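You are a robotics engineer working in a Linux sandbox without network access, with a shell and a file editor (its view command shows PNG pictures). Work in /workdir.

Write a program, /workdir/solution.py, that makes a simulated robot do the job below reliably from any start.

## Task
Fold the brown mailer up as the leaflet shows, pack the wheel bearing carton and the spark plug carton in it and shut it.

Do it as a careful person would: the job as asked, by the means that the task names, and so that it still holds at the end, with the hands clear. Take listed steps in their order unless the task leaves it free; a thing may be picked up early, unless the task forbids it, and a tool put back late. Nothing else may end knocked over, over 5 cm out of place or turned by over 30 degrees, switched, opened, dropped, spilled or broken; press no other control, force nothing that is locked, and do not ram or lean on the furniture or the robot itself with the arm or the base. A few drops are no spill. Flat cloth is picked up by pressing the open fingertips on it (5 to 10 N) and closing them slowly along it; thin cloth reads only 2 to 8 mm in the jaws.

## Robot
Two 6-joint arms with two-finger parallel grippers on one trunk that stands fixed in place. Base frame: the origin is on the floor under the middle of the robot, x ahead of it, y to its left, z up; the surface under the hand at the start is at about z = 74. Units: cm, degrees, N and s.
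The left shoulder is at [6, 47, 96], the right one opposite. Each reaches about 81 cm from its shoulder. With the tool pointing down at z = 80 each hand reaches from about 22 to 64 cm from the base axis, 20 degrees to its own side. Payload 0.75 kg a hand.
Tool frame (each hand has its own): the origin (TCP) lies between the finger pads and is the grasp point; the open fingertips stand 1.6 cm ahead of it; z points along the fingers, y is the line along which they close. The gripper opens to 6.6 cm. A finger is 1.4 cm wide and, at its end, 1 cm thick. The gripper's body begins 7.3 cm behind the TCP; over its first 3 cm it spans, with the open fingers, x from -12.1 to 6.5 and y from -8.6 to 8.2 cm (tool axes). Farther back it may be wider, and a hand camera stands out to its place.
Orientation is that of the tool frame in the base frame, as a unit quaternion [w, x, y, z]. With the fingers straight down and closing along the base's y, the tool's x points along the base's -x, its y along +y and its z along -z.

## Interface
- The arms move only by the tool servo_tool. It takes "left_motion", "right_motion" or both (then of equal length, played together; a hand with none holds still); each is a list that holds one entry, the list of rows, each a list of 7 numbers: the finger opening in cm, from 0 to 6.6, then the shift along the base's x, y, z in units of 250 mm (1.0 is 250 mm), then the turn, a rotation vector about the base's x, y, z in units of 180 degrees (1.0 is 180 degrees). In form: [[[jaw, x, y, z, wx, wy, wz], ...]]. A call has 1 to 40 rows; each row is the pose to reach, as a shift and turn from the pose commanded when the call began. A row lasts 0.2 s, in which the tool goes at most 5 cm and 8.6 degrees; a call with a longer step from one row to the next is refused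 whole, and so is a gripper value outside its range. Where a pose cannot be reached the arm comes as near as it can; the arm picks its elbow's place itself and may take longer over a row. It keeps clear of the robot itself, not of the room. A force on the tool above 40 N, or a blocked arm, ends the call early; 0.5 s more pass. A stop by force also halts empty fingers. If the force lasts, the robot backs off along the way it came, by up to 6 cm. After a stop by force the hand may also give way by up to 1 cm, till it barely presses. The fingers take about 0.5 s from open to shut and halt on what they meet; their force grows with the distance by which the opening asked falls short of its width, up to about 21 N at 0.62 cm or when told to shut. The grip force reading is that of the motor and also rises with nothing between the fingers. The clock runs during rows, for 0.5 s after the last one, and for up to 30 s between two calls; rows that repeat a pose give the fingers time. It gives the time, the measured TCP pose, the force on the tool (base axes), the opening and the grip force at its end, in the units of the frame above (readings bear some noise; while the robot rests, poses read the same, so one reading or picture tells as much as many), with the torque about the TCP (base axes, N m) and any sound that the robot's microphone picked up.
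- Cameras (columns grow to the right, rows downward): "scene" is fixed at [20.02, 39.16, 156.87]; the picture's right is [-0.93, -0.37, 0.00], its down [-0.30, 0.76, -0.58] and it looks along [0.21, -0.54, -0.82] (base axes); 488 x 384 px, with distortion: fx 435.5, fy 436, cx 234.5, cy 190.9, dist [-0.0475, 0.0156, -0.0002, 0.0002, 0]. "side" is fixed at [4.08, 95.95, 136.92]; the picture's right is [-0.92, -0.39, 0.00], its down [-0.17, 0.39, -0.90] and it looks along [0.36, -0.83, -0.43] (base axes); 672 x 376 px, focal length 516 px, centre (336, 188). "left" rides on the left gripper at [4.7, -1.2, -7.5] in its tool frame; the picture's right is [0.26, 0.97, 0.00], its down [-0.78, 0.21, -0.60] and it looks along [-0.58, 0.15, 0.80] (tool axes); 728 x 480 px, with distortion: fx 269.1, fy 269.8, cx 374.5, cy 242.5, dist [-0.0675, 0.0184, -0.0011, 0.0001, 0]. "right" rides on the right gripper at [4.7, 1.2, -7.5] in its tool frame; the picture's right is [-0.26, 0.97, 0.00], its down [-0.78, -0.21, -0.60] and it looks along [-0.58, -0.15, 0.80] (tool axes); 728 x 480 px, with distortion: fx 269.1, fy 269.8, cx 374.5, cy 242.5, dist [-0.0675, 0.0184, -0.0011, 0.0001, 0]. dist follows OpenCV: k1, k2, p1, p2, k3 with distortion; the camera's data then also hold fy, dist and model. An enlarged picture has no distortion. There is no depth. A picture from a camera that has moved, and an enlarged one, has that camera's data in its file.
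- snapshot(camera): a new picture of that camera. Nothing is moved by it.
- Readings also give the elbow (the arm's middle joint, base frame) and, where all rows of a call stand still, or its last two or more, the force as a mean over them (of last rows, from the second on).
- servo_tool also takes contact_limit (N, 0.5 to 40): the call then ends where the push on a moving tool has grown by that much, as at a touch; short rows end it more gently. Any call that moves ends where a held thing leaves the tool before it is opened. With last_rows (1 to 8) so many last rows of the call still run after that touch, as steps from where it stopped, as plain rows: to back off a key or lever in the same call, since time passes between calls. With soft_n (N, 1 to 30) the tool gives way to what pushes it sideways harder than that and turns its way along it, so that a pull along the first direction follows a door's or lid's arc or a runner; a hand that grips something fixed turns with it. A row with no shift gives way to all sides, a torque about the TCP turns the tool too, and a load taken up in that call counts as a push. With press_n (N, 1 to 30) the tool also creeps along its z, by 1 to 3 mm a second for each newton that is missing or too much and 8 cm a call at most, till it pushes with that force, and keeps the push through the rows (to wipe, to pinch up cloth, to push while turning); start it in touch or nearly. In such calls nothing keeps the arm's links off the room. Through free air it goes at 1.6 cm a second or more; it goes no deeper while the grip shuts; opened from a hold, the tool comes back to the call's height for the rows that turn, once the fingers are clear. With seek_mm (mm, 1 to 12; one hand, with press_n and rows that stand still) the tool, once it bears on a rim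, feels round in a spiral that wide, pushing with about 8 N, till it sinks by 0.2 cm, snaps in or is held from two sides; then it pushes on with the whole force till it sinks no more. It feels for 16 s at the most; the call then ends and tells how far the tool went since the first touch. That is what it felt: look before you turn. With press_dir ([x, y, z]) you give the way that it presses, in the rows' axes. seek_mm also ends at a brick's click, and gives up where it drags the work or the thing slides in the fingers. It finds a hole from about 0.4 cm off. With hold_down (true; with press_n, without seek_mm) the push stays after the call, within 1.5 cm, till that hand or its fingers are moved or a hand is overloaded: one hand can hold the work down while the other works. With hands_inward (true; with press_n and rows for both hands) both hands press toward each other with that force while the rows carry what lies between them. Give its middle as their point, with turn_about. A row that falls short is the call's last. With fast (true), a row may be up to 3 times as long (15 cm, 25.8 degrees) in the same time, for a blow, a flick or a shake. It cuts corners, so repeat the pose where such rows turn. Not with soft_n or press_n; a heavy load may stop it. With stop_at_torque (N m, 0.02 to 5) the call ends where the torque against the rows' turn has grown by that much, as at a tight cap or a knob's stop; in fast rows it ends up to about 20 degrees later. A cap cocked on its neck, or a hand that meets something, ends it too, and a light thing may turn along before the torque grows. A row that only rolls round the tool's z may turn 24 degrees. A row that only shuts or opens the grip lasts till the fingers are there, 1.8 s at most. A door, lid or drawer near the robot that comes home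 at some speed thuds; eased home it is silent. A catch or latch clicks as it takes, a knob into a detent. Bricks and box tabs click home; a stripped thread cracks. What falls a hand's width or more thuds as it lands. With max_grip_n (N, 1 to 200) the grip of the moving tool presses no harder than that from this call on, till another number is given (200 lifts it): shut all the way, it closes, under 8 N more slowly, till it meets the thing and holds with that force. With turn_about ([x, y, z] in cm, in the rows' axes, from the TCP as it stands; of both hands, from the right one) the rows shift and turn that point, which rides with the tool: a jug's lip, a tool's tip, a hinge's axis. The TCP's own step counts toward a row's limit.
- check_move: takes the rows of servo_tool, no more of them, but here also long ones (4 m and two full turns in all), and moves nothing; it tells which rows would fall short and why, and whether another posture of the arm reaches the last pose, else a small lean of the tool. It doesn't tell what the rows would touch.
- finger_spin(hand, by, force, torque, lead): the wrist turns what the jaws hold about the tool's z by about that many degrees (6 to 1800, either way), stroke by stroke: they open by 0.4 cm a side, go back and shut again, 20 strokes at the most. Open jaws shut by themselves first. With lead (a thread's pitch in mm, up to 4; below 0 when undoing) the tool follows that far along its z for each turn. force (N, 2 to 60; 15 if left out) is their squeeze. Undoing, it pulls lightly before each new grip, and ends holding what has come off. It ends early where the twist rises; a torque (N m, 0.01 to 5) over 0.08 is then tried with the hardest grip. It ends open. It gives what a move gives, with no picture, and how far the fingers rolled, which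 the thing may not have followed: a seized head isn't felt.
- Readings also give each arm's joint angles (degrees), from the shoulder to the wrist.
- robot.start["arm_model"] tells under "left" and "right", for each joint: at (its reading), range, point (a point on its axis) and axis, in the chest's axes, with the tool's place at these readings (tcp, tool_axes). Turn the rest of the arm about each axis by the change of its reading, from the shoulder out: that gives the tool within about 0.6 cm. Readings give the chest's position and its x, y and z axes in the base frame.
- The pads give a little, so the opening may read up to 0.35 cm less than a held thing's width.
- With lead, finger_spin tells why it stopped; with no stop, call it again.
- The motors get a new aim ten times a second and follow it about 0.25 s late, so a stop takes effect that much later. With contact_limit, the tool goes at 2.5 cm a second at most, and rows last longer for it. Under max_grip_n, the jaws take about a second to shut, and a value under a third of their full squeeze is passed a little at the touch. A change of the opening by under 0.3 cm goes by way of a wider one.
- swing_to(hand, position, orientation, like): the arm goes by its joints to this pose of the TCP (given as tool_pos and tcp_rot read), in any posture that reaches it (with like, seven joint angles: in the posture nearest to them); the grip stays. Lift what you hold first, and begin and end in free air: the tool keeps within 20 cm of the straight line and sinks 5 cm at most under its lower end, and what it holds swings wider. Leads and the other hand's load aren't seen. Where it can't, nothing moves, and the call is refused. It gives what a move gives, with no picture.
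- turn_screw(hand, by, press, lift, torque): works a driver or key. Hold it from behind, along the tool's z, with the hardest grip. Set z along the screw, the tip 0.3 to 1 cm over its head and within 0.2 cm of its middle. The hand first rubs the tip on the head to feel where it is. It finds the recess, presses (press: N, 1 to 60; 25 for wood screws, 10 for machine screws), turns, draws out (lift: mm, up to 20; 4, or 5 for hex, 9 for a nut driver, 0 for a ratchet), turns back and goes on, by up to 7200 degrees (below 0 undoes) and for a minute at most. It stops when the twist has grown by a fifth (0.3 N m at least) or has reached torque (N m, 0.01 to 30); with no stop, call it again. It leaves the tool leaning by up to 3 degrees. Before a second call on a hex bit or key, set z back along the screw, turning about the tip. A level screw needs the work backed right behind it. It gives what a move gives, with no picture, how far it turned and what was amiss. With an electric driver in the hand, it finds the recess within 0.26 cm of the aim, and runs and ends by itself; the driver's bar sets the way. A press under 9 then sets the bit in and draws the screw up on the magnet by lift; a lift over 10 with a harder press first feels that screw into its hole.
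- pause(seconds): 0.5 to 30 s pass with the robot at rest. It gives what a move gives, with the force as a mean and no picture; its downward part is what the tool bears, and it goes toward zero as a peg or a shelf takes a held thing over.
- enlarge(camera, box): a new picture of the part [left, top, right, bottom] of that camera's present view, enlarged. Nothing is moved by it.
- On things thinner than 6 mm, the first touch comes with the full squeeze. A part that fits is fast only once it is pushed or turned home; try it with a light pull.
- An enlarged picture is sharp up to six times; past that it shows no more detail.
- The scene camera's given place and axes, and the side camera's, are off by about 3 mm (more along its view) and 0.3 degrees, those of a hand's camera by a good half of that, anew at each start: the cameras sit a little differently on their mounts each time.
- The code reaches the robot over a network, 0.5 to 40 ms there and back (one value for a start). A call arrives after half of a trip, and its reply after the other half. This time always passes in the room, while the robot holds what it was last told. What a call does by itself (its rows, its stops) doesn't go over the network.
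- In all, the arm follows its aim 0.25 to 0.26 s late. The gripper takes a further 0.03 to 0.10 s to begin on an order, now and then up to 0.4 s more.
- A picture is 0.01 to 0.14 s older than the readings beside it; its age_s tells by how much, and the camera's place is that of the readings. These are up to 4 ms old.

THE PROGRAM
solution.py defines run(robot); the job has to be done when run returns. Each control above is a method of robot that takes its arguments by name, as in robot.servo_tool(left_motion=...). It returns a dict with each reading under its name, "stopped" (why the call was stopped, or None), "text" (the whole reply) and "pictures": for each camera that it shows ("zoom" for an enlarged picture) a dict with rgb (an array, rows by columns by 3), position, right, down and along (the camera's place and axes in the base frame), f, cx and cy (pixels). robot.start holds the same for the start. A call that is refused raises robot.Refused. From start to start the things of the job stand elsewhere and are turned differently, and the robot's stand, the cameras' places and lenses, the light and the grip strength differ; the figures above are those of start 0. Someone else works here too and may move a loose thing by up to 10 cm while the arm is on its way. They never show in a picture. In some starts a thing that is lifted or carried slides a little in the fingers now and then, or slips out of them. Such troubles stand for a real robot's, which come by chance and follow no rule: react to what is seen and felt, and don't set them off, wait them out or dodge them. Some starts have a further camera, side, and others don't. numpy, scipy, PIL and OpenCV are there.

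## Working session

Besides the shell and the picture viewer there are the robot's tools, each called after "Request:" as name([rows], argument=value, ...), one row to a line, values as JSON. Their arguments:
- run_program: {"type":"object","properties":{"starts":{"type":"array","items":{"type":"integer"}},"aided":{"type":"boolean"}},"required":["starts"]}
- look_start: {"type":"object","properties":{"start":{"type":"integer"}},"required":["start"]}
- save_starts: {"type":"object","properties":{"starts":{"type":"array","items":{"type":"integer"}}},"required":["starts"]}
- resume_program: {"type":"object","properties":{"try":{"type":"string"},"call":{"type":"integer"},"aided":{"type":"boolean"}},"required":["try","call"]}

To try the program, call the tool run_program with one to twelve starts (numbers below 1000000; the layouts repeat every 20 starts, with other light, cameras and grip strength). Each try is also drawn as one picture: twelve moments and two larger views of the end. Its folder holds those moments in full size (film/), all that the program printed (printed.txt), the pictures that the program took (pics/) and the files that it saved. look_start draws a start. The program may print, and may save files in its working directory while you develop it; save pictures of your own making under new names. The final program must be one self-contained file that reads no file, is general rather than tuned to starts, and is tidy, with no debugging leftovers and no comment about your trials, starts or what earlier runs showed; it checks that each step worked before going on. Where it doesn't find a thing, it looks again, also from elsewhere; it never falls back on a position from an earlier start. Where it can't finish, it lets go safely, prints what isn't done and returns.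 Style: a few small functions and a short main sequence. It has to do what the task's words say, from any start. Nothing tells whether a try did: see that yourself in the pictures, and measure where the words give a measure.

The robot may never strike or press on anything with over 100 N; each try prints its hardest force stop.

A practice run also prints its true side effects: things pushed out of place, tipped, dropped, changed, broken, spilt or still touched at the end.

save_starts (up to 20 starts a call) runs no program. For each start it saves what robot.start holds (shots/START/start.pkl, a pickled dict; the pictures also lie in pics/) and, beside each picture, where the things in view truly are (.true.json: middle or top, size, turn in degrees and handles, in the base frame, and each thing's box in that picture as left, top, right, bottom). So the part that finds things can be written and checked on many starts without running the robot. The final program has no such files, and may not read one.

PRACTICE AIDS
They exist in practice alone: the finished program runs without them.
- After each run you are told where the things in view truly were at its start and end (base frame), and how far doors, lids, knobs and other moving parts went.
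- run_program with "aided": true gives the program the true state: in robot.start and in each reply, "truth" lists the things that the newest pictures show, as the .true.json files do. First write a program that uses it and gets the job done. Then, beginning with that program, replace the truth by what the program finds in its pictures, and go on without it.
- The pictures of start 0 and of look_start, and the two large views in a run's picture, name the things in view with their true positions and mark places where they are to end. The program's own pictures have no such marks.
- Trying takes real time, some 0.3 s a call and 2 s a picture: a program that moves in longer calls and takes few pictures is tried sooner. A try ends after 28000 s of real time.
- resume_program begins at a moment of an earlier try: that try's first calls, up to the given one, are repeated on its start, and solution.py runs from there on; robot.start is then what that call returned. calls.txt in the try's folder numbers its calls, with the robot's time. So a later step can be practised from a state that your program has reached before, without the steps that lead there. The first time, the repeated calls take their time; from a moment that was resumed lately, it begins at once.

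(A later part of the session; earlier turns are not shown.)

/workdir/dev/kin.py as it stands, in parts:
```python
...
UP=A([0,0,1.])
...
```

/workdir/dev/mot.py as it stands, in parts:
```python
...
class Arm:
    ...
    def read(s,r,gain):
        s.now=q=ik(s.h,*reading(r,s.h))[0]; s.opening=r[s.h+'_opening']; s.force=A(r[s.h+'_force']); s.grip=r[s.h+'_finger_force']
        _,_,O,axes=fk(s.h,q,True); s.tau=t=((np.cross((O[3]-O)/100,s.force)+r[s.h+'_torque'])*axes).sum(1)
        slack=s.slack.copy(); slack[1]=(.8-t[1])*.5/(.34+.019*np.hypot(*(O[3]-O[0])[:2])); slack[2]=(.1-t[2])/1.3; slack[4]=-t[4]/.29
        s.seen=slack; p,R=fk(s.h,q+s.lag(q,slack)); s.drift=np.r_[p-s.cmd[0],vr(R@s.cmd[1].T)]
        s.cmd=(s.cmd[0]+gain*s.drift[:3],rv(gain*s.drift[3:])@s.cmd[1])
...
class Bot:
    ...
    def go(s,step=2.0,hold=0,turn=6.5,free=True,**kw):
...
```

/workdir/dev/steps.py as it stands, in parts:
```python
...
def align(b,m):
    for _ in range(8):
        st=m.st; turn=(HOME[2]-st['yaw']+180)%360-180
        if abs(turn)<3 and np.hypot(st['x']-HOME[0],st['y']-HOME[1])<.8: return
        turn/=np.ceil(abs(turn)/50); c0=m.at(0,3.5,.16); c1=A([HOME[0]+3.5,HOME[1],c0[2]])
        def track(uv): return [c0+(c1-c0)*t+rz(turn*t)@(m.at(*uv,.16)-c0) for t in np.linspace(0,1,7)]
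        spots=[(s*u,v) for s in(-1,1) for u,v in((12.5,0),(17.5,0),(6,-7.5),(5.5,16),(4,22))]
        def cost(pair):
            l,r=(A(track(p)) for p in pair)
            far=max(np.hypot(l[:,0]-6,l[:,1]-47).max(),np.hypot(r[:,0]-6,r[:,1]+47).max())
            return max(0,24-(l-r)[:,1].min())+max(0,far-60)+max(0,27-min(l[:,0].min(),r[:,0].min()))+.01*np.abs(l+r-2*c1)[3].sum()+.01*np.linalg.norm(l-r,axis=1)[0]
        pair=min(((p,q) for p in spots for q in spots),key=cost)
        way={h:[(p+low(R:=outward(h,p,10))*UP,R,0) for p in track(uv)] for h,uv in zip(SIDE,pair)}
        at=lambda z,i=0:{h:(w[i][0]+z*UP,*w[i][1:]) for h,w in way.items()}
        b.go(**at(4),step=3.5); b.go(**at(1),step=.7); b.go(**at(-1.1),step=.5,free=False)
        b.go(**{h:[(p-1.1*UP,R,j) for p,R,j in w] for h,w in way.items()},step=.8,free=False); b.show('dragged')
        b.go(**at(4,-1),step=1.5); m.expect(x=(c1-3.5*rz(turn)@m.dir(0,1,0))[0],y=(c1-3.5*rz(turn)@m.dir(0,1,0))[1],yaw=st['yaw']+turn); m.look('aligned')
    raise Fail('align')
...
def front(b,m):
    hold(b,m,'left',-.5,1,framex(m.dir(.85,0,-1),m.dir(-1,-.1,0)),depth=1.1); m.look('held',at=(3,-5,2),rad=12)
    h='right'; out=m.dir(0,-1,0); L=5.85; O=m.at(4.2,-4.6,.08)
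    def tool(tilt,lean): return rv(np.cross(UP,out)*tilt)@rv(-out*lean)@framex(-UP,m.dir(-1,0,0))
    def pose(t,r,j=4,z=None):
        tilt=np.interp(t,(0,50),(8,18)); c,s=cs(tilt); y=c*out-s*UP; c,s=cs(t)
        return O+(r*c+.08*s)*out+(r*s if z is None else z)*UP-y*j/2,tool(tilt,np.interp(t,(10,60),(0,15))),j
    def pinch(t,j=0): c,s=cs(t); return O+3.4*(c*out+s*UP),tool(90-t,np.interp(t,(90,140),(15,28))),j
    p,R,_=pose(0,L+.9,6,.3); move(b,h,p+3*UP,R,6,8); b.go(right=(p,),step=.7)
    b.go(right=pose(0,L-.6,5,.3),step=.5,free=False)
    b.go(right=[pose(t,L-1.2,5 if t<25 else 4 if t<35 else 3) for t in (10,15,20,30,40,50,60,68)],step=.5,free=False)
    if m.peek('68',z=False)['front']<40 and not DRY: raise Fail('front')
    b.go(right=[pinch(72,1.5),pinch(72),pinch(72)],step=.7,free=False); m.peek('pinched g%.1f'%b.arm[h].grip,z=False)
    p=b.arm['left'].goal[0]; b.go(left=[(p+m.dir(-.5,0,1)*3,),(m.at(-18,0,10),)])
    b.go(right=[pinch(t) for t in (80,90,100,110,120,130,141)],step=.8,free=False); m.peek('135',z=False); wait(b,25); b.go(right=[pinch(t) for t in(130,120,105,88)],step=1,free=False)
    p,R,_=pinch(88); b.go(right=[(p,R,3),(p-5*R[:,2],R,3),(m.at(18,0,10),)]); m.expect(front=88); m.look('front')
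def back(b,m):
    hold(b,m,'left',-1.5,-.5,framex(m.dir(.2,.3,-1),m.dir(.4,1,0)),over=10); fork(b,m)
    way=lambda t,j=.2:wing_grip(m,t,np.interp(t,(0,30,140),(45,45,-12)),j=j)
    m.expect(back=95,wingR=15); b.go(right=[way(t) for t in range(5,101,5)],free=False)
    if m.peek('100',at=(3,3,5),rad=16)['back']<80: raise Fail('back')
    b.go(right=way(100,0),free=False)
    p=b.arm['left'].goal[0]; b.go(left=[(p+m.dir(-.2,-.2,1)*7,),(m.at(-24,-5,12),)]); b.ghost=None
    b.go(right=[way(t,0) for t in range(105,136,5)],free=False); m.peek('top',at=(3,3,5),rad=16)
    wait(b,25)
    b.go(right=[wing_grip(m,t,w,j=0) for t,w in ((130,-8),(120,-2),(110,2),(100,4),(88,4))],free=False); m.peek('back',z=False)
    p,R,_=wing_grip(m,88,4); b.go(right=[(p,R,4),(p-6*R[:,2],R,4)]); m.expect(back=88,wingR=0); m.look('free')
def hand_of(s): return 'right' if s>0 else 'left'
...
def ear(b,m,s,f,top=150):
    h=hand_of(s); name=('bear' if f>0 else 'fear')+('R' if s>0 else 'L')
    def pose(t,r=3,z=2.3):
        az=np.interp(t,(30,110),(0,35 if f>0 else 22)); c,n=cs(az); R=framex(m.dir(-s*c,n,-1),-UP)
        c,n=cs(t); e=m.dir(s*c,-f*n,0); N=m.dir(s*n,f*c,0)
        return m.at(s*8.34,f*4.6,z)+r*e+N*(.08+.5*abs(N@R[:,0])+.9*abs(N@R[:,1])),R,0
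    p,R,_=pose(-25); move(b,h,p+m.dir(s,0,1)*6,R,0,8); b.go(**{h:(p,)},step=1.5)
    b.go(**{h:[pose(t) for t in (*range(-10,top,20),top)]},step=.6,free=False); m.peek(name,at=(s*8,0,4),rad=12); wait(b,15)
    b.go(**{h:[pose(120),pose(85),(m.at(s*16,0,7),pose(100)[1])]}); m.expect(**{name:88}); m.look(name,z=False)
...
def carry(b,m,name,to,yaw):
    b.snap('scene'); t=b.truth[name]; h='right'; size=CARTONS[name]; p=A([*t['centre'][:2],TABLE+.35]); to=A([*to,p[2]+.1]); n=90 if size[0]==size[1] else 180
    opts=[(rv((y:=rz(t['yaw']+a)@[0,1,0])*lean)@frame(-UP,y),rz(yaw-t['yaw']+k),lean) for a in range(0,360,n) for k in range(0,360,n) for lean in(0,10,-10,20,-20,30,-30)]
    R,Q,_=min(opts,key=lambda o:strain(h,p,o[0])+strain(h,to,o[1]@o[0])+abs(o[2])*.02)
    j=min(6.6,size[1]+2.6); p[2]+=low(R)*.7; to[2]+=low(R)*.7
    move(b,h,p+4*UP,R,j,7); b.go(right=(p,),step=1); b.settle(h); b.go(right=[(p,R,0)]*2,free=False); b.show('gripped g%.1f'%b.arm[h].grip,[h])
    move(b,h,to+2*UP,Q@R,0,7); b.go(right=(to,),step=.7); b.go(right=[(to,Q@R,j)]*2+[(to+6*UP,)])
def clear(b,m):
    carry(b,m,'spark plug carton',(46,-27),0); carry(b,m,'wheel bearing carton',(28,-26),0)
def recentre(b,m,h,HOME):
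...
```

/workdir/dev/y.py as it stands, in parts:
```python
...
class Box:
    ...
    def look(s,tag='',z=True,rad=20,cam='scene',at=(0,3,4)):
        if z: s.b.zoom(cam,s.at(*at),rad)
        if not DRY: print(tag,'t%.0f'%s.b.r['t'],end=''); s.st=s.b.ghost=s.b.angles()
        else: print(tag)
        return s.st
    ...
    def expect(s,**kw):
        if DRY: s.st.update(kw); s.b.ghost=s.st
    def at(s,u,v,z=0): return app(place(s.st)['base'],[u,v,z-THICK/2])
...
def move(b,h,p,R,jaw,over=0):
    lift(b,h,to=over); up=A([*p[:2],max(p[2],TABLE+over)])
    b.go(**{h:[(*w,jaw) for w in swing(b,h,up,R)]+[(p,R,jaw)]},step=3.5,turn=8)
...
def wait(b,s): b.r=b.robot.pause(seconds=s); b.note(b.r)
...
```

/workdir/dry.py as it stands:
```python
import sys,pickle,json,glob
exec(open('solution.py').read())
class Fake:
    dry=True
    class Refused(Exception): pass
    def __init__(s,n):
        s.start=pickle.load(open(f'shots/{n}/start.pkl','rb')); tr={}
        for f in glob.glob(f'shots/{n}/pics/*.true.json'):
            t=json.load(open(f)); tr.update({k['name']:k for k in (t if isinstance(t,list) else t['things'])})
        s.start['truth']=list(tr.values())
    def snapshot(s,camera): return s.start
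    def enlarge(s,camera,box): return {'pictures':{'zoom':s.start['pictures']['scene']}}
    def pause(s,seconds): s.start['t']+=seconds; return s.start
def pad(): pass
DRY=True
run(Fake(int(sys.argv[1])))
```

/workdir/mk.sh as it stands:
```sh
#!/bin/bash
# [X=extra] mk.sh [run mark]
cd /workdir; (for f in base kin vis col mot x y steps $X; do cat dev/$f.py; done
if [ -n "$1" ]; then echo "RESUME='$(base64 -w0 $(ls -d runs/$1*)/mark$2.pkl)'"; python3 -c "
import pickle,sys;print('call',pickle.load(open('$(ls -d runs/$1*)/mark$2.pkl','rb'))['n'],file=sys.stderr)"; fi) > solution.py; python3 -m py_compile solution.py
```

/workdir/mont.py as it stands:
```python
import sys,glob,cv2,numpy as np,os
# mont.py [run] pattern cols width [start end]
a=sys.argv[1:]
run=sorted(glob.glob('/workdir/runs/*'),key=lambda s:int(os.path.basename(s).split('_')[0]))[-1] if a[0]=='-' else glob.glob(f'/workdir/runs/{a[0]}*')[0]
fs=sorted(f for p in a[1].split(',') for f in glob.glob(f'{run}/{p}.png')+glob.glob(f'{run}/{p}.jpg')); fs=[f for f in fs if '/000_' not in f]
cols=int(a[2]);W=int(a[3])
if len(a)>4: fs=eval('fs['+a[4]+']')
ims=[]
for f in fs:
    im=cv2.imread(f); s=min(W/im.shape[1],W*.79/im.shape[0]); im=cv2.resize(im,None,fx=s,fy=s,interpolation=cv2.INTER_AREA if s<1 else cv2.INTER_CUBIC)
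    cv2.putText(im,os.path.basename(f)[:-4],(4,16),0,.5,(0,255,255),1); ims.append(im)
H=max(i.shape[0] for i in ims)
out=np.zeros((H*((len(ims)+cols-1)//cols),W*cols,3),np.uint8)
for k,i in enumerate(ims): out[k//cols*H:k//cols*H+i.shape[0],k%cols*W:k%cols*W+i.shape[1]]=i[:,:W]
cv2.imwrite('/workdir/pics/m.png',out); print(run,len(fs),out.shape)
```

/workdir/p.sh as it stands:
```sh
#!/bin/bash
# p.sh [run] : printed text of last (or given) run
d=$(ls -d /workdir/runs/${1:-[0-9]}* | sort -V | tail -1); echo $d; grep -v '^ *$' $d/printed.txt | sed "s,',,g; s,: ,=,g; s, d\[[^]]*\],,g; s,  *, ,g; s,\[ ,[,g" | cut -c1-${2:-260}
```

View /workdir/pics/m.png

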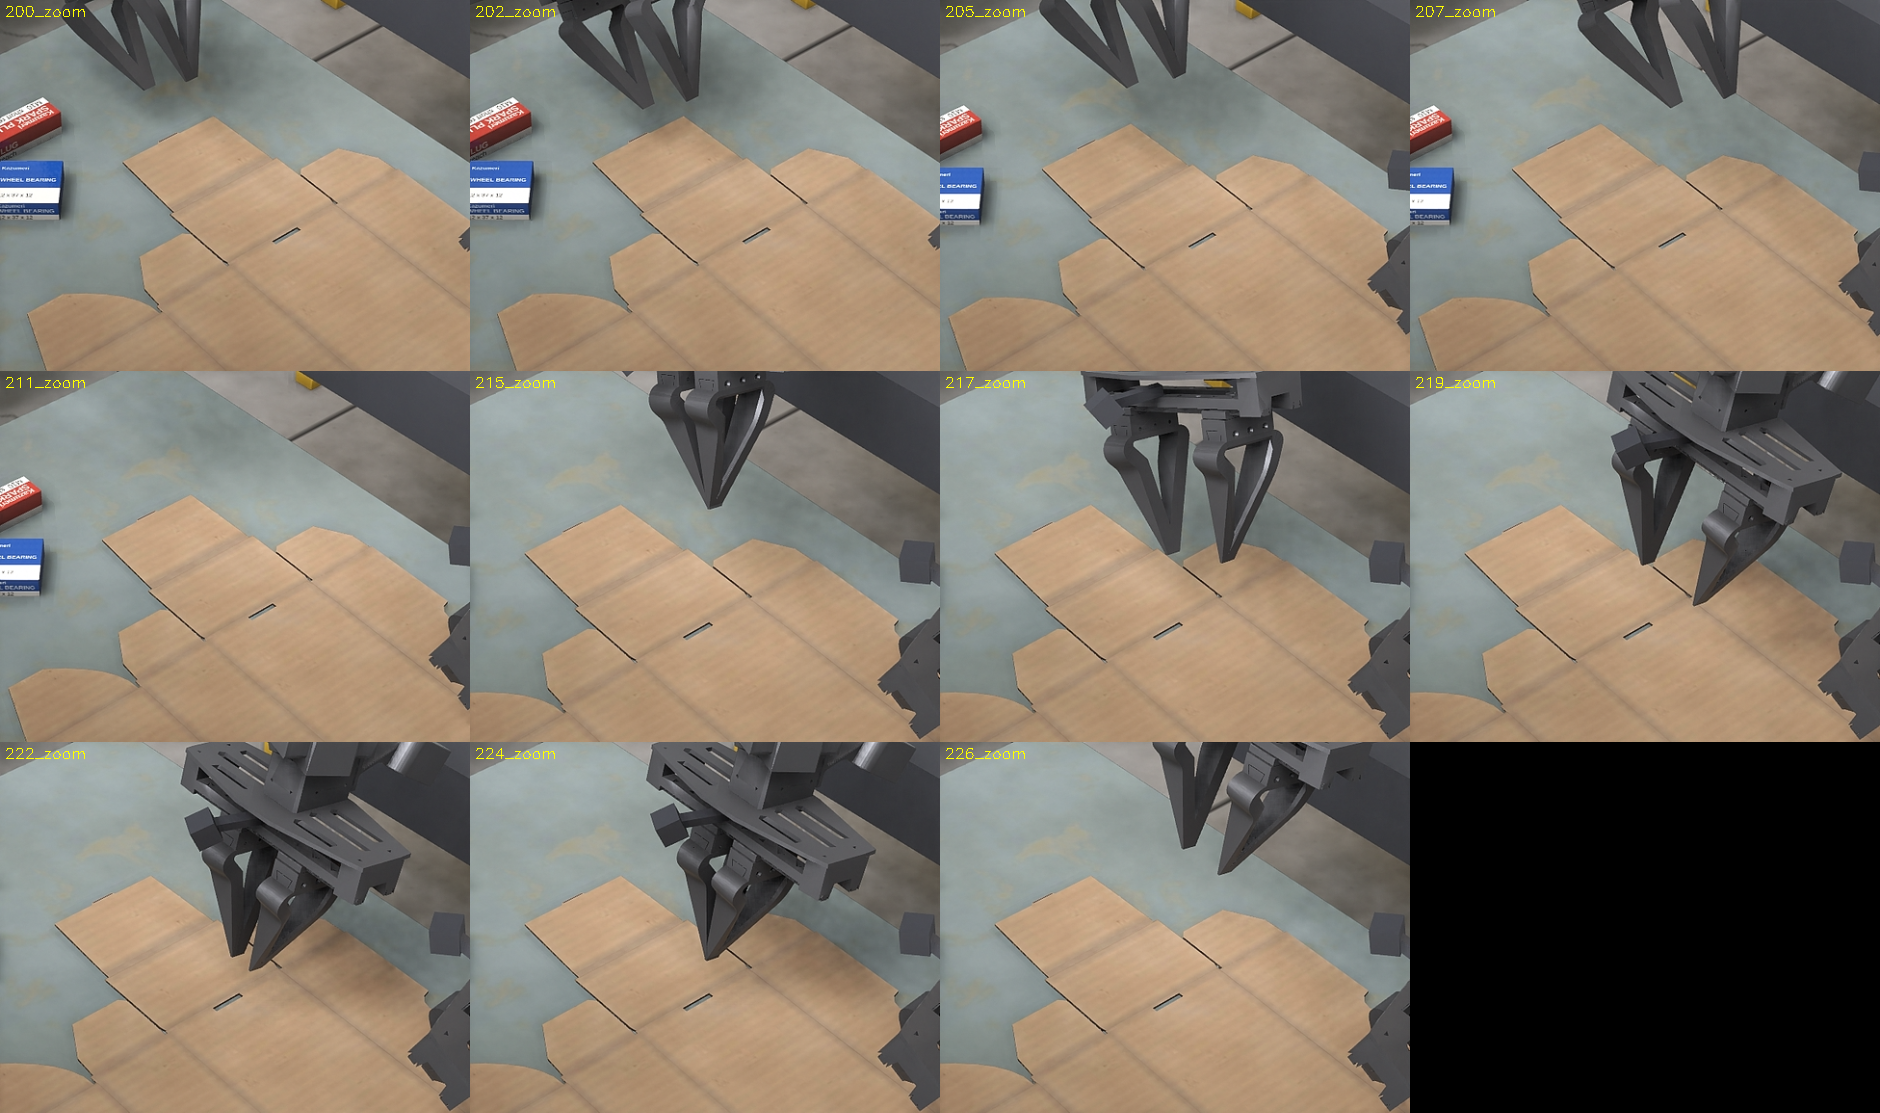

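```bash
cd /workdir && python3 - <<'E'
s=open('dev/steps.py').read()
s=s.replace("at(-1.1),step=.5","at(-.65),step=.5").replace("(p-1.1*UP,R,j)","(p-.65*UP,R,j)")
s=s.replace("""    move(b,h,to+2*UP,Q@R,0,7); b.go(right=(to,),step=.7)""","""    if not b.go(right=(p+3*UP,),step=.7) or b.arm[h].opening<1 and not DRY: b.go(right=[(None,None,j),(p+7*UP,)]); return carry(b,m,name,to[:2],yaw)
    move(b,h,to+2*UP,Q@R,0,7); b.go(right=(to,),step=.7)""")
s=s.replace("""    carry(b,m,'spark plug carton',(46,-27),0); carry(b,m,'wheel bearing carton',(28,-26),0)""","""    carry(b,m,'wheel bearing carton',(28,-26),0); carry(b,m,'spark plug carton',(46,-27),0)""")
s=s.replace("range(105,136,5)]","range(105,141,5)]").replace("wait(b,25)","wait(b,15)")
s=s.replace("m.expect(back=88,wingR=0); m.look('free')","m.expect(back=88,wingR=0); m.look('free',at=(0,3,4),rad=14)")
open('dev/steps.py','w').write(s)
E
./mk.sh && python3 dry.py 18 | grep -A1 '!!\|REACH\|Error' | cut -c1-100|head -12
```

```text
   !! {'rplat': 0.7}
68 t92 |l [37.5  0.5 73.5] e[-0.  0.  0.] d[-0.1  0.1  1.3] F[-0.  0. -0.] j0.0 |r [31.5 -4.2 78.9] 
--
   !! {'rtable': 0.2, 'rbearR': 0.9}
135 t100 |l [36.5 18.  84. ] e[-0.  0.  0.] d[-0.1  0.1  1.3] F[-0.  0. -0.] j0.0 |r [34.5 -4.2 76.2
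--
   !! {'llid': 0.8}
top t145 |l [31.5 24.  86. ] e[-0.  0.  0.] d[-0.1  0.1  1.3] F[-0.  0. -0.] j0.0 |r [ 33.2 -10.1  8
--
   !! {'lJ6lo': 0.8, 'lJ5': 0.9, 'ltuck': 1.0, 'lwingL': 0.9}
bearL t207 |l [40.   3.  76.3] e[-0.  0.  0.] d[-0.1  0.1  1.3] F[-0.  0. -0.] j0.0 |r [32.6 -7.5 77
--
```

Request:
run_program(starts=[18], aided=true)

```text
start 18: the program ran to its end; ended at 400 s after 175 calls; force stops 0; side effects: mailer front is still touched; picture: runs/038_start18/film.png
truly, at the start (base frame, cm): brown mailer middle [33.3, -0.6, 74.1], turned -94.0 degrees; wheel bearing carton middle [47.2, -22.3, 74.8], turned 144.0 degrees; brown mailer inside top [33.7, -0.6, 74.2], turned -94.0 degrees; spark plug carton middle [37.2, -27.0, 75.0], turned 60.0 degrees; brown mailer back wall middle [40.8, -1.1, 74.1], turned to -0.0 degrees (shut 90.0, open 0.0); brown mailer left outer wall middle [34.0, 10.9, 74.1], turned to -0.0 degrees (shut 90.0, open 0.0); brown mailer left back ear middle [41.3, 9.2, 74.1], turned to 0.0 degrees (shut 90.0, open 0.0); brown mailer right inner wall middle [32.1, -18.4, 74.1], turned to -0.0 degrees (shut 90.0, open 0.0); brown mailer front wall middle [25.8, -0.1, 74.1], turned to 0.0 degrees (shut 90.0, open 0.0); brown mailer left wall top middle [34.2, 14.1, 74.1], turned to -0.0 degrees (shut 90.0, open 0.0); brown mailer left front ear middle [26.6, 10.2, 74.1], turned to -0.0 degrees (shut 90.0, open 0.0); brown mailer right wall top middle [32.3, -15.3, 74.1], turned to -0.0 degrees (shut 90.0, open 0.0); brown mailer right lid wing middle [47.6, -11.5, 74.1], turned to 0.0 degrees (shut 90.0, open 0.0); brown mailer left inner wall middle [34.4, 17.2, 74.1], turned to -0.0 degrees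 (shut 90.0, open 0.0); brown mailer lid middle [48.2, -1.6, 74.1], turned to -0.0 degrees (shut 90.0, open 0.0); brown mailer right back ear middle [39.9, -11.4, 74.1], turned to 0.0 degrees (shut 90.0, open 0.0)
truly, at the end (base frame, cm): brown mailer middle [38.1, 0.9, 74.1], turned -89.0 degrees; wheel bearing carton middle [28.1, -25.9, 74.8], turned 90.0 degrees; brown mailer inside top [38.5, 0.9, 74.2], turned -89.0 degrees; spark plug carton middle [45.9, -27.2, 75.0], turned 0.0 degrees; brown mailer left front ear middle [35.1, 9.1, 77.0], turned to 91.9 degrees (shut 90.0, open 0.0); brown mailer front wall middle [33.3, 0.8, 77.0], turned to 85.8 degrees (shut 90.0, open 0.0); brown mailer right wall top middle [38.2, -7.5, 80.1], turned to 77.1 degrees (shut 90.0, open 0.0); brown mailer right front ear middle [35.4, -7.5, 77.0], turned to 89.4 degrees (shut 90.0, open 0.0); brown mailer right inner wall middle [38.2, -7.2, 77.2], turned to 102.1 degrees (shut 90.0, open 0.0); brown mailer right outer wall middle [38.3, -7.7, 77.1], turned to 89.6 degrees (shut 90.0, open 0.0); brown mailer left back ear middle [41.6, 9.4, 77.4], turned to 87.4 degrees (shut 90.0, open 0.0); brown mailer left outer wall middle [37.9, 12.4, 74.1], turned to 0.5 degrees (shut 90.0, open 0.0); brown mailer right back ear middle [41.8, -7.4, 77.4], turned to 89.3 degrees (shut 90.0, open 0.0); brown mailer right lid wing middle [46.1, -8.9, 84.0], turned to 1.4 degrees (shut 90.0, open 0.0); brown mailer left wall top middle [37.9, 15.6, 74.2], turned to 0.4 degrees (shut 90.0, open 0.0); brown mailer back wall middle [43.6, 1.0, 76.9], turned to 71.6 degrees (shut 90.0, open 0.0)
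truly, parts that move: brown mailer back wall turns from 90 (shut) to 0 (open) degrees: -0 at the start, -0.5 to 137.6 on the way, 71.6 at the end; brown mailer left outer wall turns from 90 (shut) to 0 (open) degrees: -0 at the start, -1.1 to 2.4 on the way, 0.5 at the end; brown mailer left back ear turns from 90 (shut) to 0 (open) degrees: 0 at the start, -0.6 to 146.6 on the way, 87.4 at the end; brown mailer right inner wall turns from 90 (shut) to 0 (open) degrees: -0 at the start, -0 to 104.3 on the way, 102.1 at the end; brown mailer front wall turns from 90 (shut) to 0 (open) degrees: 0 at the start, 0 to 141.3 on the way, 85.8 at the end; brown mailer left wall top turns from 90 (shut) to 0 (open) degrees: -0 at the start, -0 to 0.8 on the way, 0.4 at the end; brown mailer left front ear turns from 90 (shut) to 0 (open) degrees: -0 at the start, -3.8 to 153.7 on the way, 91.9 at the end; brown mailer right wall top turns from 90 (shut) to 0 (open) degrees: -0 at the start, -0 to 92.5 on the way, 77.1 at the end
4, 'fearL': 91.9, 'bearL': 87.4, 'wingL': 1.0, 'x': 38.1, 'y': 0.9, 'yaw': -89.0}
MARK 10 call 175
```

```bash
cd /workdir; python3 mont.py - 'pics/*' 4 470 -11: && ./p.sh '' 200 | grep -v '^MARK\|^=====' | sed -E 's/ (top|inner|outer|wing|fear|bear|lid)[LR]?=-?[01]\.[0-9],//g' | grep -v '^ t.*wingR=3[0-9]'
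```

```text
/workdir/runs/038_start18 11 (1113, 1880, 3)
/workdir/runs/038_start18
gripped g33.0 t6 |r [47.2 -22.3 74.3] e[0.01 -0.02 -0.06] F[-13. -9. 3.] j4.2
gripped g32.8 t20 |r [37.2 -26.9 74.3] e[0.02 0.06 -0.01] F[10. 7. -0.] j2.1
dragged t38 |l [36.5 12. 74.3] e[0.03 -0.46 0.7 ] F[-10. 9. 11.] j0.0 |r [36.4 -12.3 74.2] e[-0.15 0.23 0.55] F[-13. -10. 12.] j0.0
aligned t39 {topR=0.8, x=36.2, y=-0.3, yaw=-91.4}
 t47 {topR=0.8, x=36.5, y=-0.5, yaw=-91.8}
in g2.5 t57 |r [52.2 -11.1 74. ] e[0.16 -0.68 -0.03] F[-26. -22. 7.] j5.1
hooked t61 {topR=0.8, x=36.8, y=-0.6, yaw=-91.5}
let go t63 {topR=0.8, x=36.8, y=-0.6, yaw=-91.6}
 t63 {topR=0.8, x=36.8, y=-0.6, yaw=-91.6}
in g3.5 t70 |r [52.4 -11.1 74. ] e[0.04 -0.77 -0.02] F[-26. -23. 8.] j5.1
hooked t75 {topR=0.8, wingR=75.0, x=37.0, y=-0.9, yaw=-90.4}
let go t77 {topR=0.8, wingR=35.4, x=37.0, y=-0.9, yaw=-90.4}
tipped t98 |l [31.3 -2.4 74.3] e[0.24 -0.59 0.87] F[-3. 7. 10.] j0.0 |r [44.1 -10.5 90.4] e[0.23 -0.02 0.01] F[13. 6. -6.] j0.2
 t98 {front=47.4, back=5.3, wingR=46.9, x=35.6, y=-1.2, yaw=-89.2}
primed t103 {front=14.9, wingR=35.1, x=36.9, y=-1.0, yaw=-89.7}
held t110 {front=14.9, wingR=35.1, x=37.1, y=-1.3, yaw=-89.5}
68 t122 |l [38.4 -1. 74.6] e[0.5 -0.49 1.08] F[-4. 5. 9.] j0.0 |r [31.9 -5.4 78.9] e[-0.25 0.14 0.04] F[-4. -2. -9.] j3.0
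pinched g33.3 t124 |l [38.5 -1. 74.6] e[0.52 -0.5 1.07] F[-4. 5. 10.] j0.0 |r [31.7 -5.3 77.5] e[0.15 0.19 0.21] F[4. 6. 8.] j0.2
 !! {rtable=0.2, rbearR=0.7}
135 t131 |l [36.8 16.7 84.2] e[-0.12 -0.05 0.21] F[8. -6. -8.] j0.0 |r [35.6 -5.4 76.8] e[0.39 0.08 0.55] F[-14. -9. 9.] j0.1
front t152 {front=84.2, wingR=34.9, x=37.3, y=-1.7, yaw=-89.7}
100 t174 |l [37.7 -0.5 74.9] e[0.87 -0.39 1.16] F[-2. 7. 12.] j0.0 |r [40.4 -12.3 84.7] e[0.62 -0.33 0.1 ] F[14. 3. -2.] j0.3
 t174 {front=97.5, back=86.2, lid=6.9, wingR=12.9, x=37.3, y=-2.0, yaw=-89.8}
top t186 |l [32.4 22.1 85.9] e[0.09 -0. -0.09] F[6. -5. -6.] j0.0 |r [34.3 -12. 81.3] e[0.13 0.05 -0.07] F[4. 1. 2.] j0.1
 t186 {front=84.0, back=133.5, lid=7.0, wingR=-11.7, x=36.8, y=-1.5, yaw=-90.7}
back t204 |l [32.3 22.1 86.1] e[0.07 0.01 0.12] F[3. -4. -3.] j0.0 |r [42.1 -12.1 84.6] e[-0.1 -0.09 -0.15] F[-11. -2. 3.] j0.1
 t204 {front=83.9, back=82.7, outerR=2.4, wingR=5.9, x=37.2, y=-1.3, yaw=-88.6}
free t206 {front=83.9, back=82.7, wingR=6.3, x=37.1, y=-1.3, yaw=-89.4}
clamp g32.9 t211 {front=85.5, back=78.2, wingR=6.3, x=37.2, y=-1.3, yaw=-89.4}
recentred t213 {front=84.3, back=77.7, wingR=6.3, x=37.7, y=-2.9, yaw=-90.1}
pressed t214 |r [32.9 -7.4 77.9] e[0.33 0.1 0.67] F[-1. -3. 13.] j0.1
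clamped t214 {front=85.2, back=77.4, wingR=6.3, x=37.9, y=-3.0, yaw=-90.8}
fearL t225 |l [36.5 3.9 76.3] e[0.57 0.46 0. ] F[-3. 12. 7.] j0.0 |r [33. -7.4 77.9] e[0.41 0.13 0.67] F[-3. -3. 12.] j0.2
 t225 {front=85.1, back=77.4, wingR=6.2, fearL=153.7, x=38.0, y=-3.0, yaw=-91.4}
fearL t242 {front=84.4, back=77.4, wingR=6.2, fearL=92.0, x=38.0, y=-3.0, yaw=-90.8}
 !! {lJ6lo=0.8}
bearL t252 |l [40.6 3.1 76.2] e[-0.02 0.07 -0.06] F[-7. 10. 6.] j0.0 |r [33. -7.4 77.9] e[0.41 0.16 0.67] F[0. -2. 12.] j0.1
 t252 {front=84.6, back=78.9, wingR=6.2, fearL=110.0, bearL=146.2, x=38.0, y=-2.9, yaw=-90.6}
 !! {lJ6lo=1.0}
bearL t270 {front=84.6, back=74.3, wingR=6.2, fearL=92.0, bearL=87.6, x=38.0, y=-2.9, yaw=-90.7}
clamp g32.5 t283 {front=86.1, back=73.8, fearL=92.0, bearL=87.5, x=37.9, y=-3.2, yaw=-91.0}
recentred t285 {front=85.3, back=73.7, fearL=92.0, bearL=87.5, x=37.5, y=0.8, yaw=-90.1}
pressed t287 |l [32.9 5.6 78.1] e[0.16 -0.16 0.78] F[-6. 5. 12.] j0.1
clamped t287 {front=85.7, back=73.7, fearL=92.0, bearL=87.5, x=37.7, y=0.8, yaw=-89.7}
fearR t301 |l [33. 5.5 78. ] e[0.28 -0.24 0.77] F[-3. 4. 12.] j0.1 |r [36.2 -6.2 76.2] e[0.47 -0.51 -0.06] F[-4. -13. 6.] j0.0
 t301 {front=86.0, back=73.7, fearR=151.7, fearL=92.0, bearL=87.5, x=37.8, y=0.8, yaw=-89.1}
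fearR t318 {front=85.4, back=73.7, fearR=92.4, fearL=92.0, bearL=87.5, x=37.8, y=0.8, yaw=-89.8}
bearR t328 |l [33. 5.5 78. ] e[0.31 -0.27 0.76] F[-1. 1. 11.] j0.1 |r [40.3 -5.3 76.3] e[-0.01 -0.05 -0.05] F[-9. -10. 4.] j0.0
 t328 {front=85.5, back=78.6, fearR=106.5, bearR=144.8, fearL=92.0, bearL=87.5, x=37.9, y=0.8, yaw=-89.8}
bearR t346 {front=85.5, back=72.7, fearR=92.4, bearR=87.0, fearL=92.0, bearL=87.5, x=37.9, y=0.8, yaw=-89.6}
lifted t352 |l [32.8 5.7 80. ] e[0.07 -0.03 0.07] F[-2. 1. -9.] j0.1 |r [36.2 -19.7 76.3] e[0.15 0.08 0.09] F[-9. -4. 6.] j5.0
 t352 {front=74.9, back=72.6, fearR=92.4, bearR=87.0, fearL=91.9, bearL=87.5, x=37.5, y=1.1, yaw=-89.8}
under t354 |l [32.9 5.8 80.1] e[0.2 0.01 0.17] F[1. -2. -8.] j0.1 |r [36.1 -17. 76.2] e[0.08 -0.12 -0.01] F[-9. -7. 5.] j5.0
 t354 {front=74.3, back=72.6, outerR=2.0, fearR=92.3, bearR=86.9, fearL=91.9, bearL=87.5, x=37.6, y=1.1, yaw=-89.6}
35 t359 |l [33.1 5.6 78. ] e[0.38 -0.13 0.76] F[-0. 2. 14.] j0.1 |r [36.1 -13.4 80.9] e[0.08 -0.07 0.14] F[-2. -3. -8.] j5.0
 t359 {front=86.1, back=72.5, outerR=31.0, topR=9.5, innerR=8.8, fearR=92.3, bearR=86.9, fearL=91.9, bearL=87.5, x=37.9, y=0.9, yaw=-89.3}
85 t363 |l [33.1 5.6 78. ] e[0.4 -0.15 0.76] F[0. 3. 12.] j0.1 |r [35.9 -6.5 83. ] e[-0.06 -0.09 -0.11] F[-10. -11. 2.] j5.0
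 t363 {front=86.0, back=72.5, outerR=82.5, topR=4.5, innerR=3.7, fearR=92.3, bearR=86.9, fearL=91.9, bearL=87.5, x=38.0, y=0.9, yaw=-89.1}
raised t376 {front=85.8, back=72.5, outerR=84.5, fearR=92.3, bearR=87.4, fearL=91.9, bearL=87.4, x=38.0, y=0.9, yaw=-89.2}
up t388 |l [33.2 5.5 78. ] e[0.46 -0.23 0.76] F[-0. 2. 11.] j0.1 |r [36.6 -7.8 82.4] e[-0.07 -0.09 -0.14] F[-9. -11. 1.] j0.0
 t388 {front=85.7, back=72.5, outerR=89.5, topR=14.0, innerR=8.0, fearR=92.3, bearR=89.2, fearL=91.9, bearL=87.4, x=38.0, y=0.8, yaw=-89.1}
over t391 |l [33.2 5.5 78. ] e[0.46 -0.23 0.76] F[-0. 1. 11.] j0.1 |r [36.7 -6.1 79.8] e[0.07 -0.08 -0. ] F[-7. -8. 5.] j4.5
 t391 {front=85.7, back=72.5, outerR=90.6, topR=61.3, innerR=19.0, fearR=92.4, bearR=90.6, fearL=91.9, bearL=87.4, x=38.0, y=0.8, yaw=-89.1}
down t393 |l [33.2 5.5 78. ] e[0.46 -0.24 0.76] F[-1. 2. 10.] j0.1 |r [36.6 -5.7 78.1] e[-0.02 -0.06 0.11] F[-8. -13. 3.] j4.5
 t393 {front=85.7, back=72.3, outerR=90.5, topR=92.5, innerR=25.0, fearR=92.4, bearR=90.2, fearL=91.9, bearL=87.4, x=38.0, y=0.8, yaw=-89.1}
[]
in t396 |l [33.3 5.6 78. ] e[0.52 -0.19 0.74] F[-1. 2. 12.] j0.1 |r [36.9 -7.1 76.4] e[0.28 0.03 0.1 ] F[10. 16. -7.] j1.6
 t396 {front=86.3, back=71.6, outerR=89.2, topR=92.3, innerR=74.7, fearR=89.3, bearR=89.1, fearL=91.9, bearL=87.4, x=38.1, y=0.9, yaw=-88.9}
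[]
pinched t398 |l [33.3 5.6 78. ] e[0.53 -0.19 0.74] F[-0. 2. 12.] j0.1 |r [36.9 -7.5 76.5] e[0.29 0.03 0.16] F[7. 10. -8.] j0.6
 t398 {front=86.0, back=71.6, outerR=89.7, topR=76.0, innerR=104.3, fearR=89.4, bearR=89.3, fearL=91.9, bearL=87.4, x=38.1, y=0.9, yaw=-89.0}
left t400 {front=85.8, back=71.6, outerR=89.6, topR=77.1, innerR=102.1, fearR=89.4, bearR=89.3, fearL=91.9, bearL=87.4, x=38.1, y=0.9, yaw=-89.0}
```

View /workdir/pics/m.png

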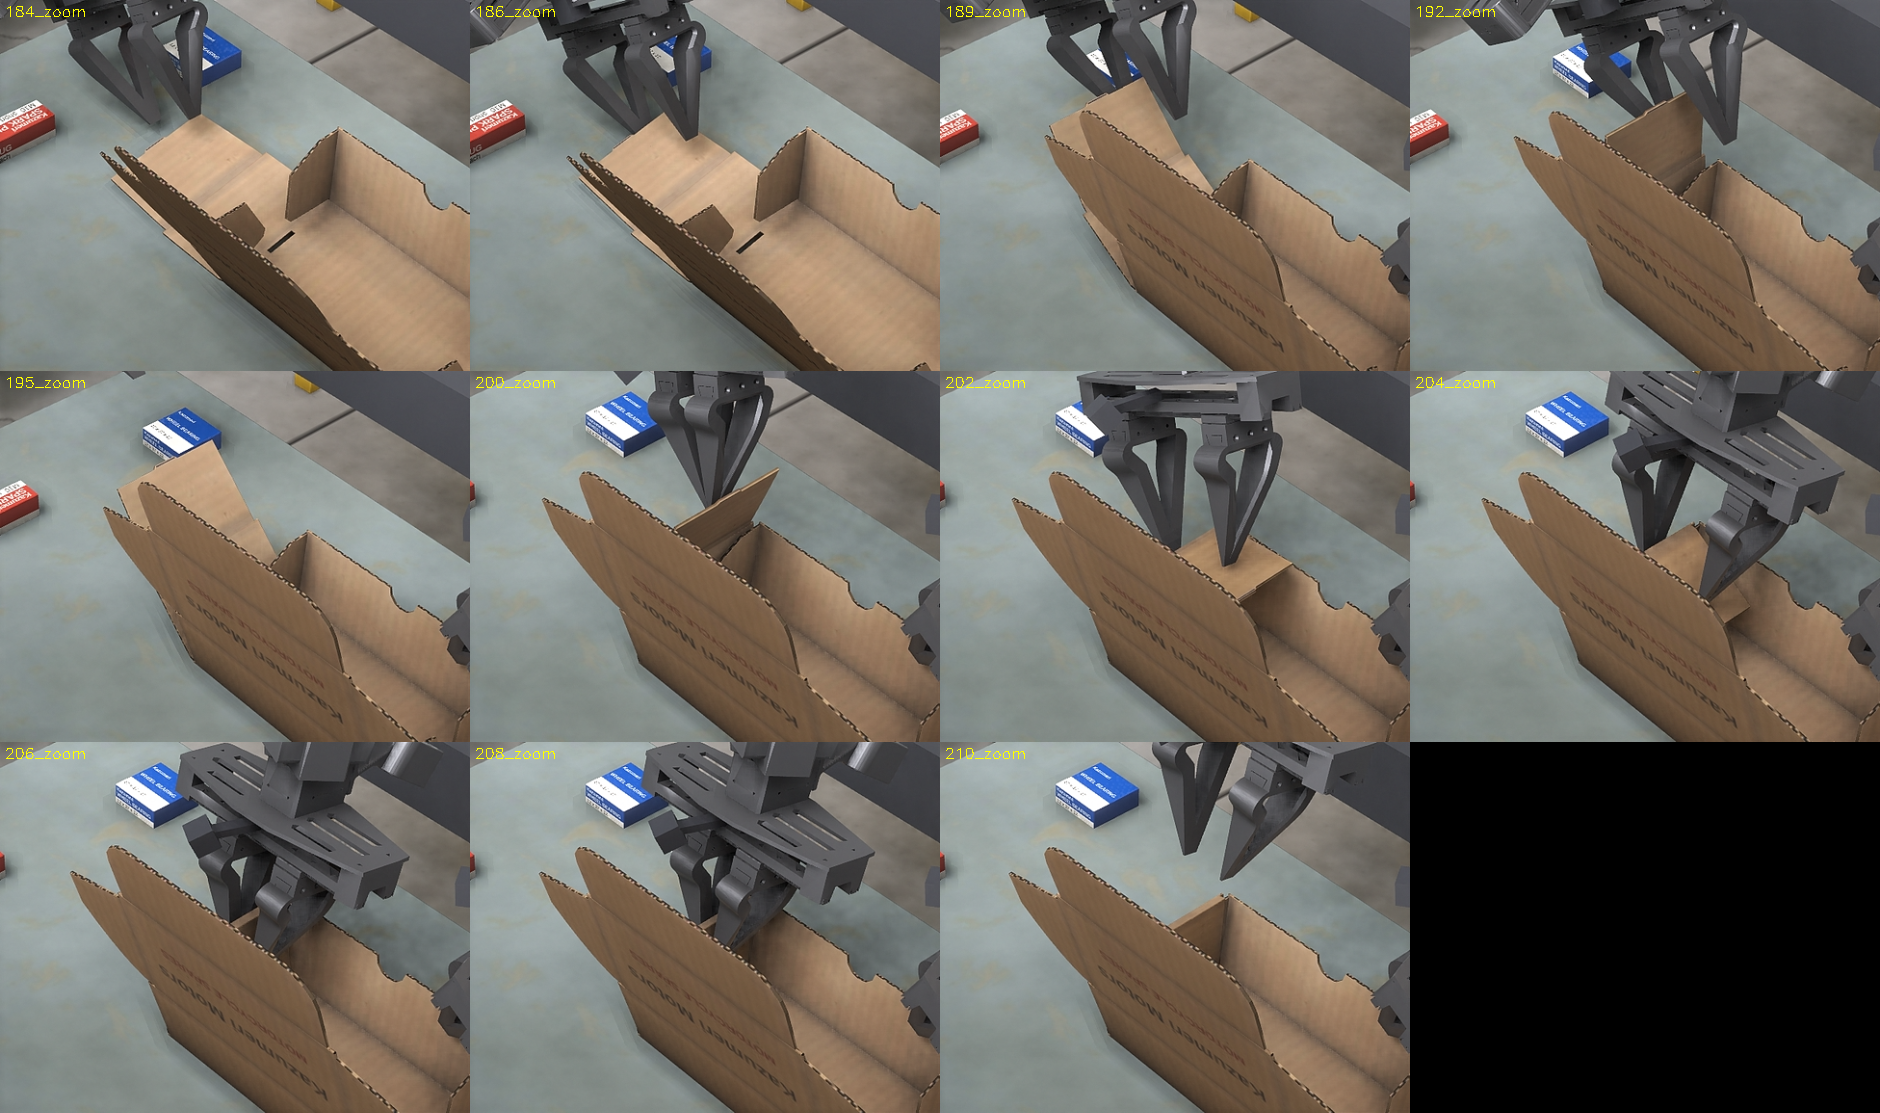

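```bash
cd /workdir && tail -14 runs/038_start18/calls.txt | cut -c1-250; grep -il 'click' -r runs/038_start18 | head; ls runs/038_start18/film; python3 -c "
import pickle
s=pickle.load(open('shots/18/start.pkl','rb')); print(s.keys()); print(s['text'])"
```

```text
162 382.1 s servo_tool
163 383.2 s servo_tool
164 388.3 s servo_tool
165 388.3 s enlarge
166 390.9 s servo_tool
167 390.9 s enlarge
168 393.0 s servo_tool
169 393.0 s enlarge
170 395.6 s servo_tool
171 395.6 s enlarge
172 397.8 s servo_tool
173 397.9 s enlarge
174 399.7 s servo_tool
175 399.8 s enlarge
runs/038_start18/solution.py
00_0s.png
01_11s.png
02_32s.png
03_48s.png
04_75s.png
05_92s.png
06_122s.png
07_157s.png
08_213s.png
09_267s.png
10_343s.png
11_400s.png
dict_keys(['stopped', 'text', 't', 'left_tool_pos', 'left_tcp_rot', 'left_force', 'left_torque', 'left_opening', 'left_finger_force', 'left_joint angles', 'left_elbow', 'right_tool_pos', 'right_tcp_rot', 'right_force', 'right_torque', 'right_opening', 'right_finger_force', 'right_joint angles', 'right_elbow', 'chest position', 'chest axes', 'pictures', 'arm_model'])
t: 0.0
left_tool_pos: [35.25, 3.44, 102.92]
left_tcp_rot: [-0.003, 0.001, 1.0, 0.006]
left_force: [-0.4, 0.4, -0.2]
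left_torque: [0.0, -0.03, 0.02]
left_opening: 6.62
left_finger_force: 0.1
left_joint angles: [56.1, 39.7, 0.0, 35.6, 0.0, 105.5, 56.0]
left_elbow: [19.23, 27.5, 115.36]
right_tool_pos: [44.29, -31.82, 98.88]
right_tcp_rot: [-0.006, -0.001, 1.0, -0.002]
right_force: [-0.7, -0.4, -0.2]
right_torque: [0.03, 0.0, -0.04]
right_opening: 6.59
right_finger_force: 0.1
right_joint angles: [21.6, 11.7, 0.0, 88.5, 0.1, 80.5, 21.4]
right_elbow: [17.07, -42.55, 124.26]
chest position: [-0.0, 0.0, 96.0]
chest axes: [[1.0, 0.0, 0.0], [0.0, 1.0, 0.0], [0.0, 0.0, 1.0]]
```

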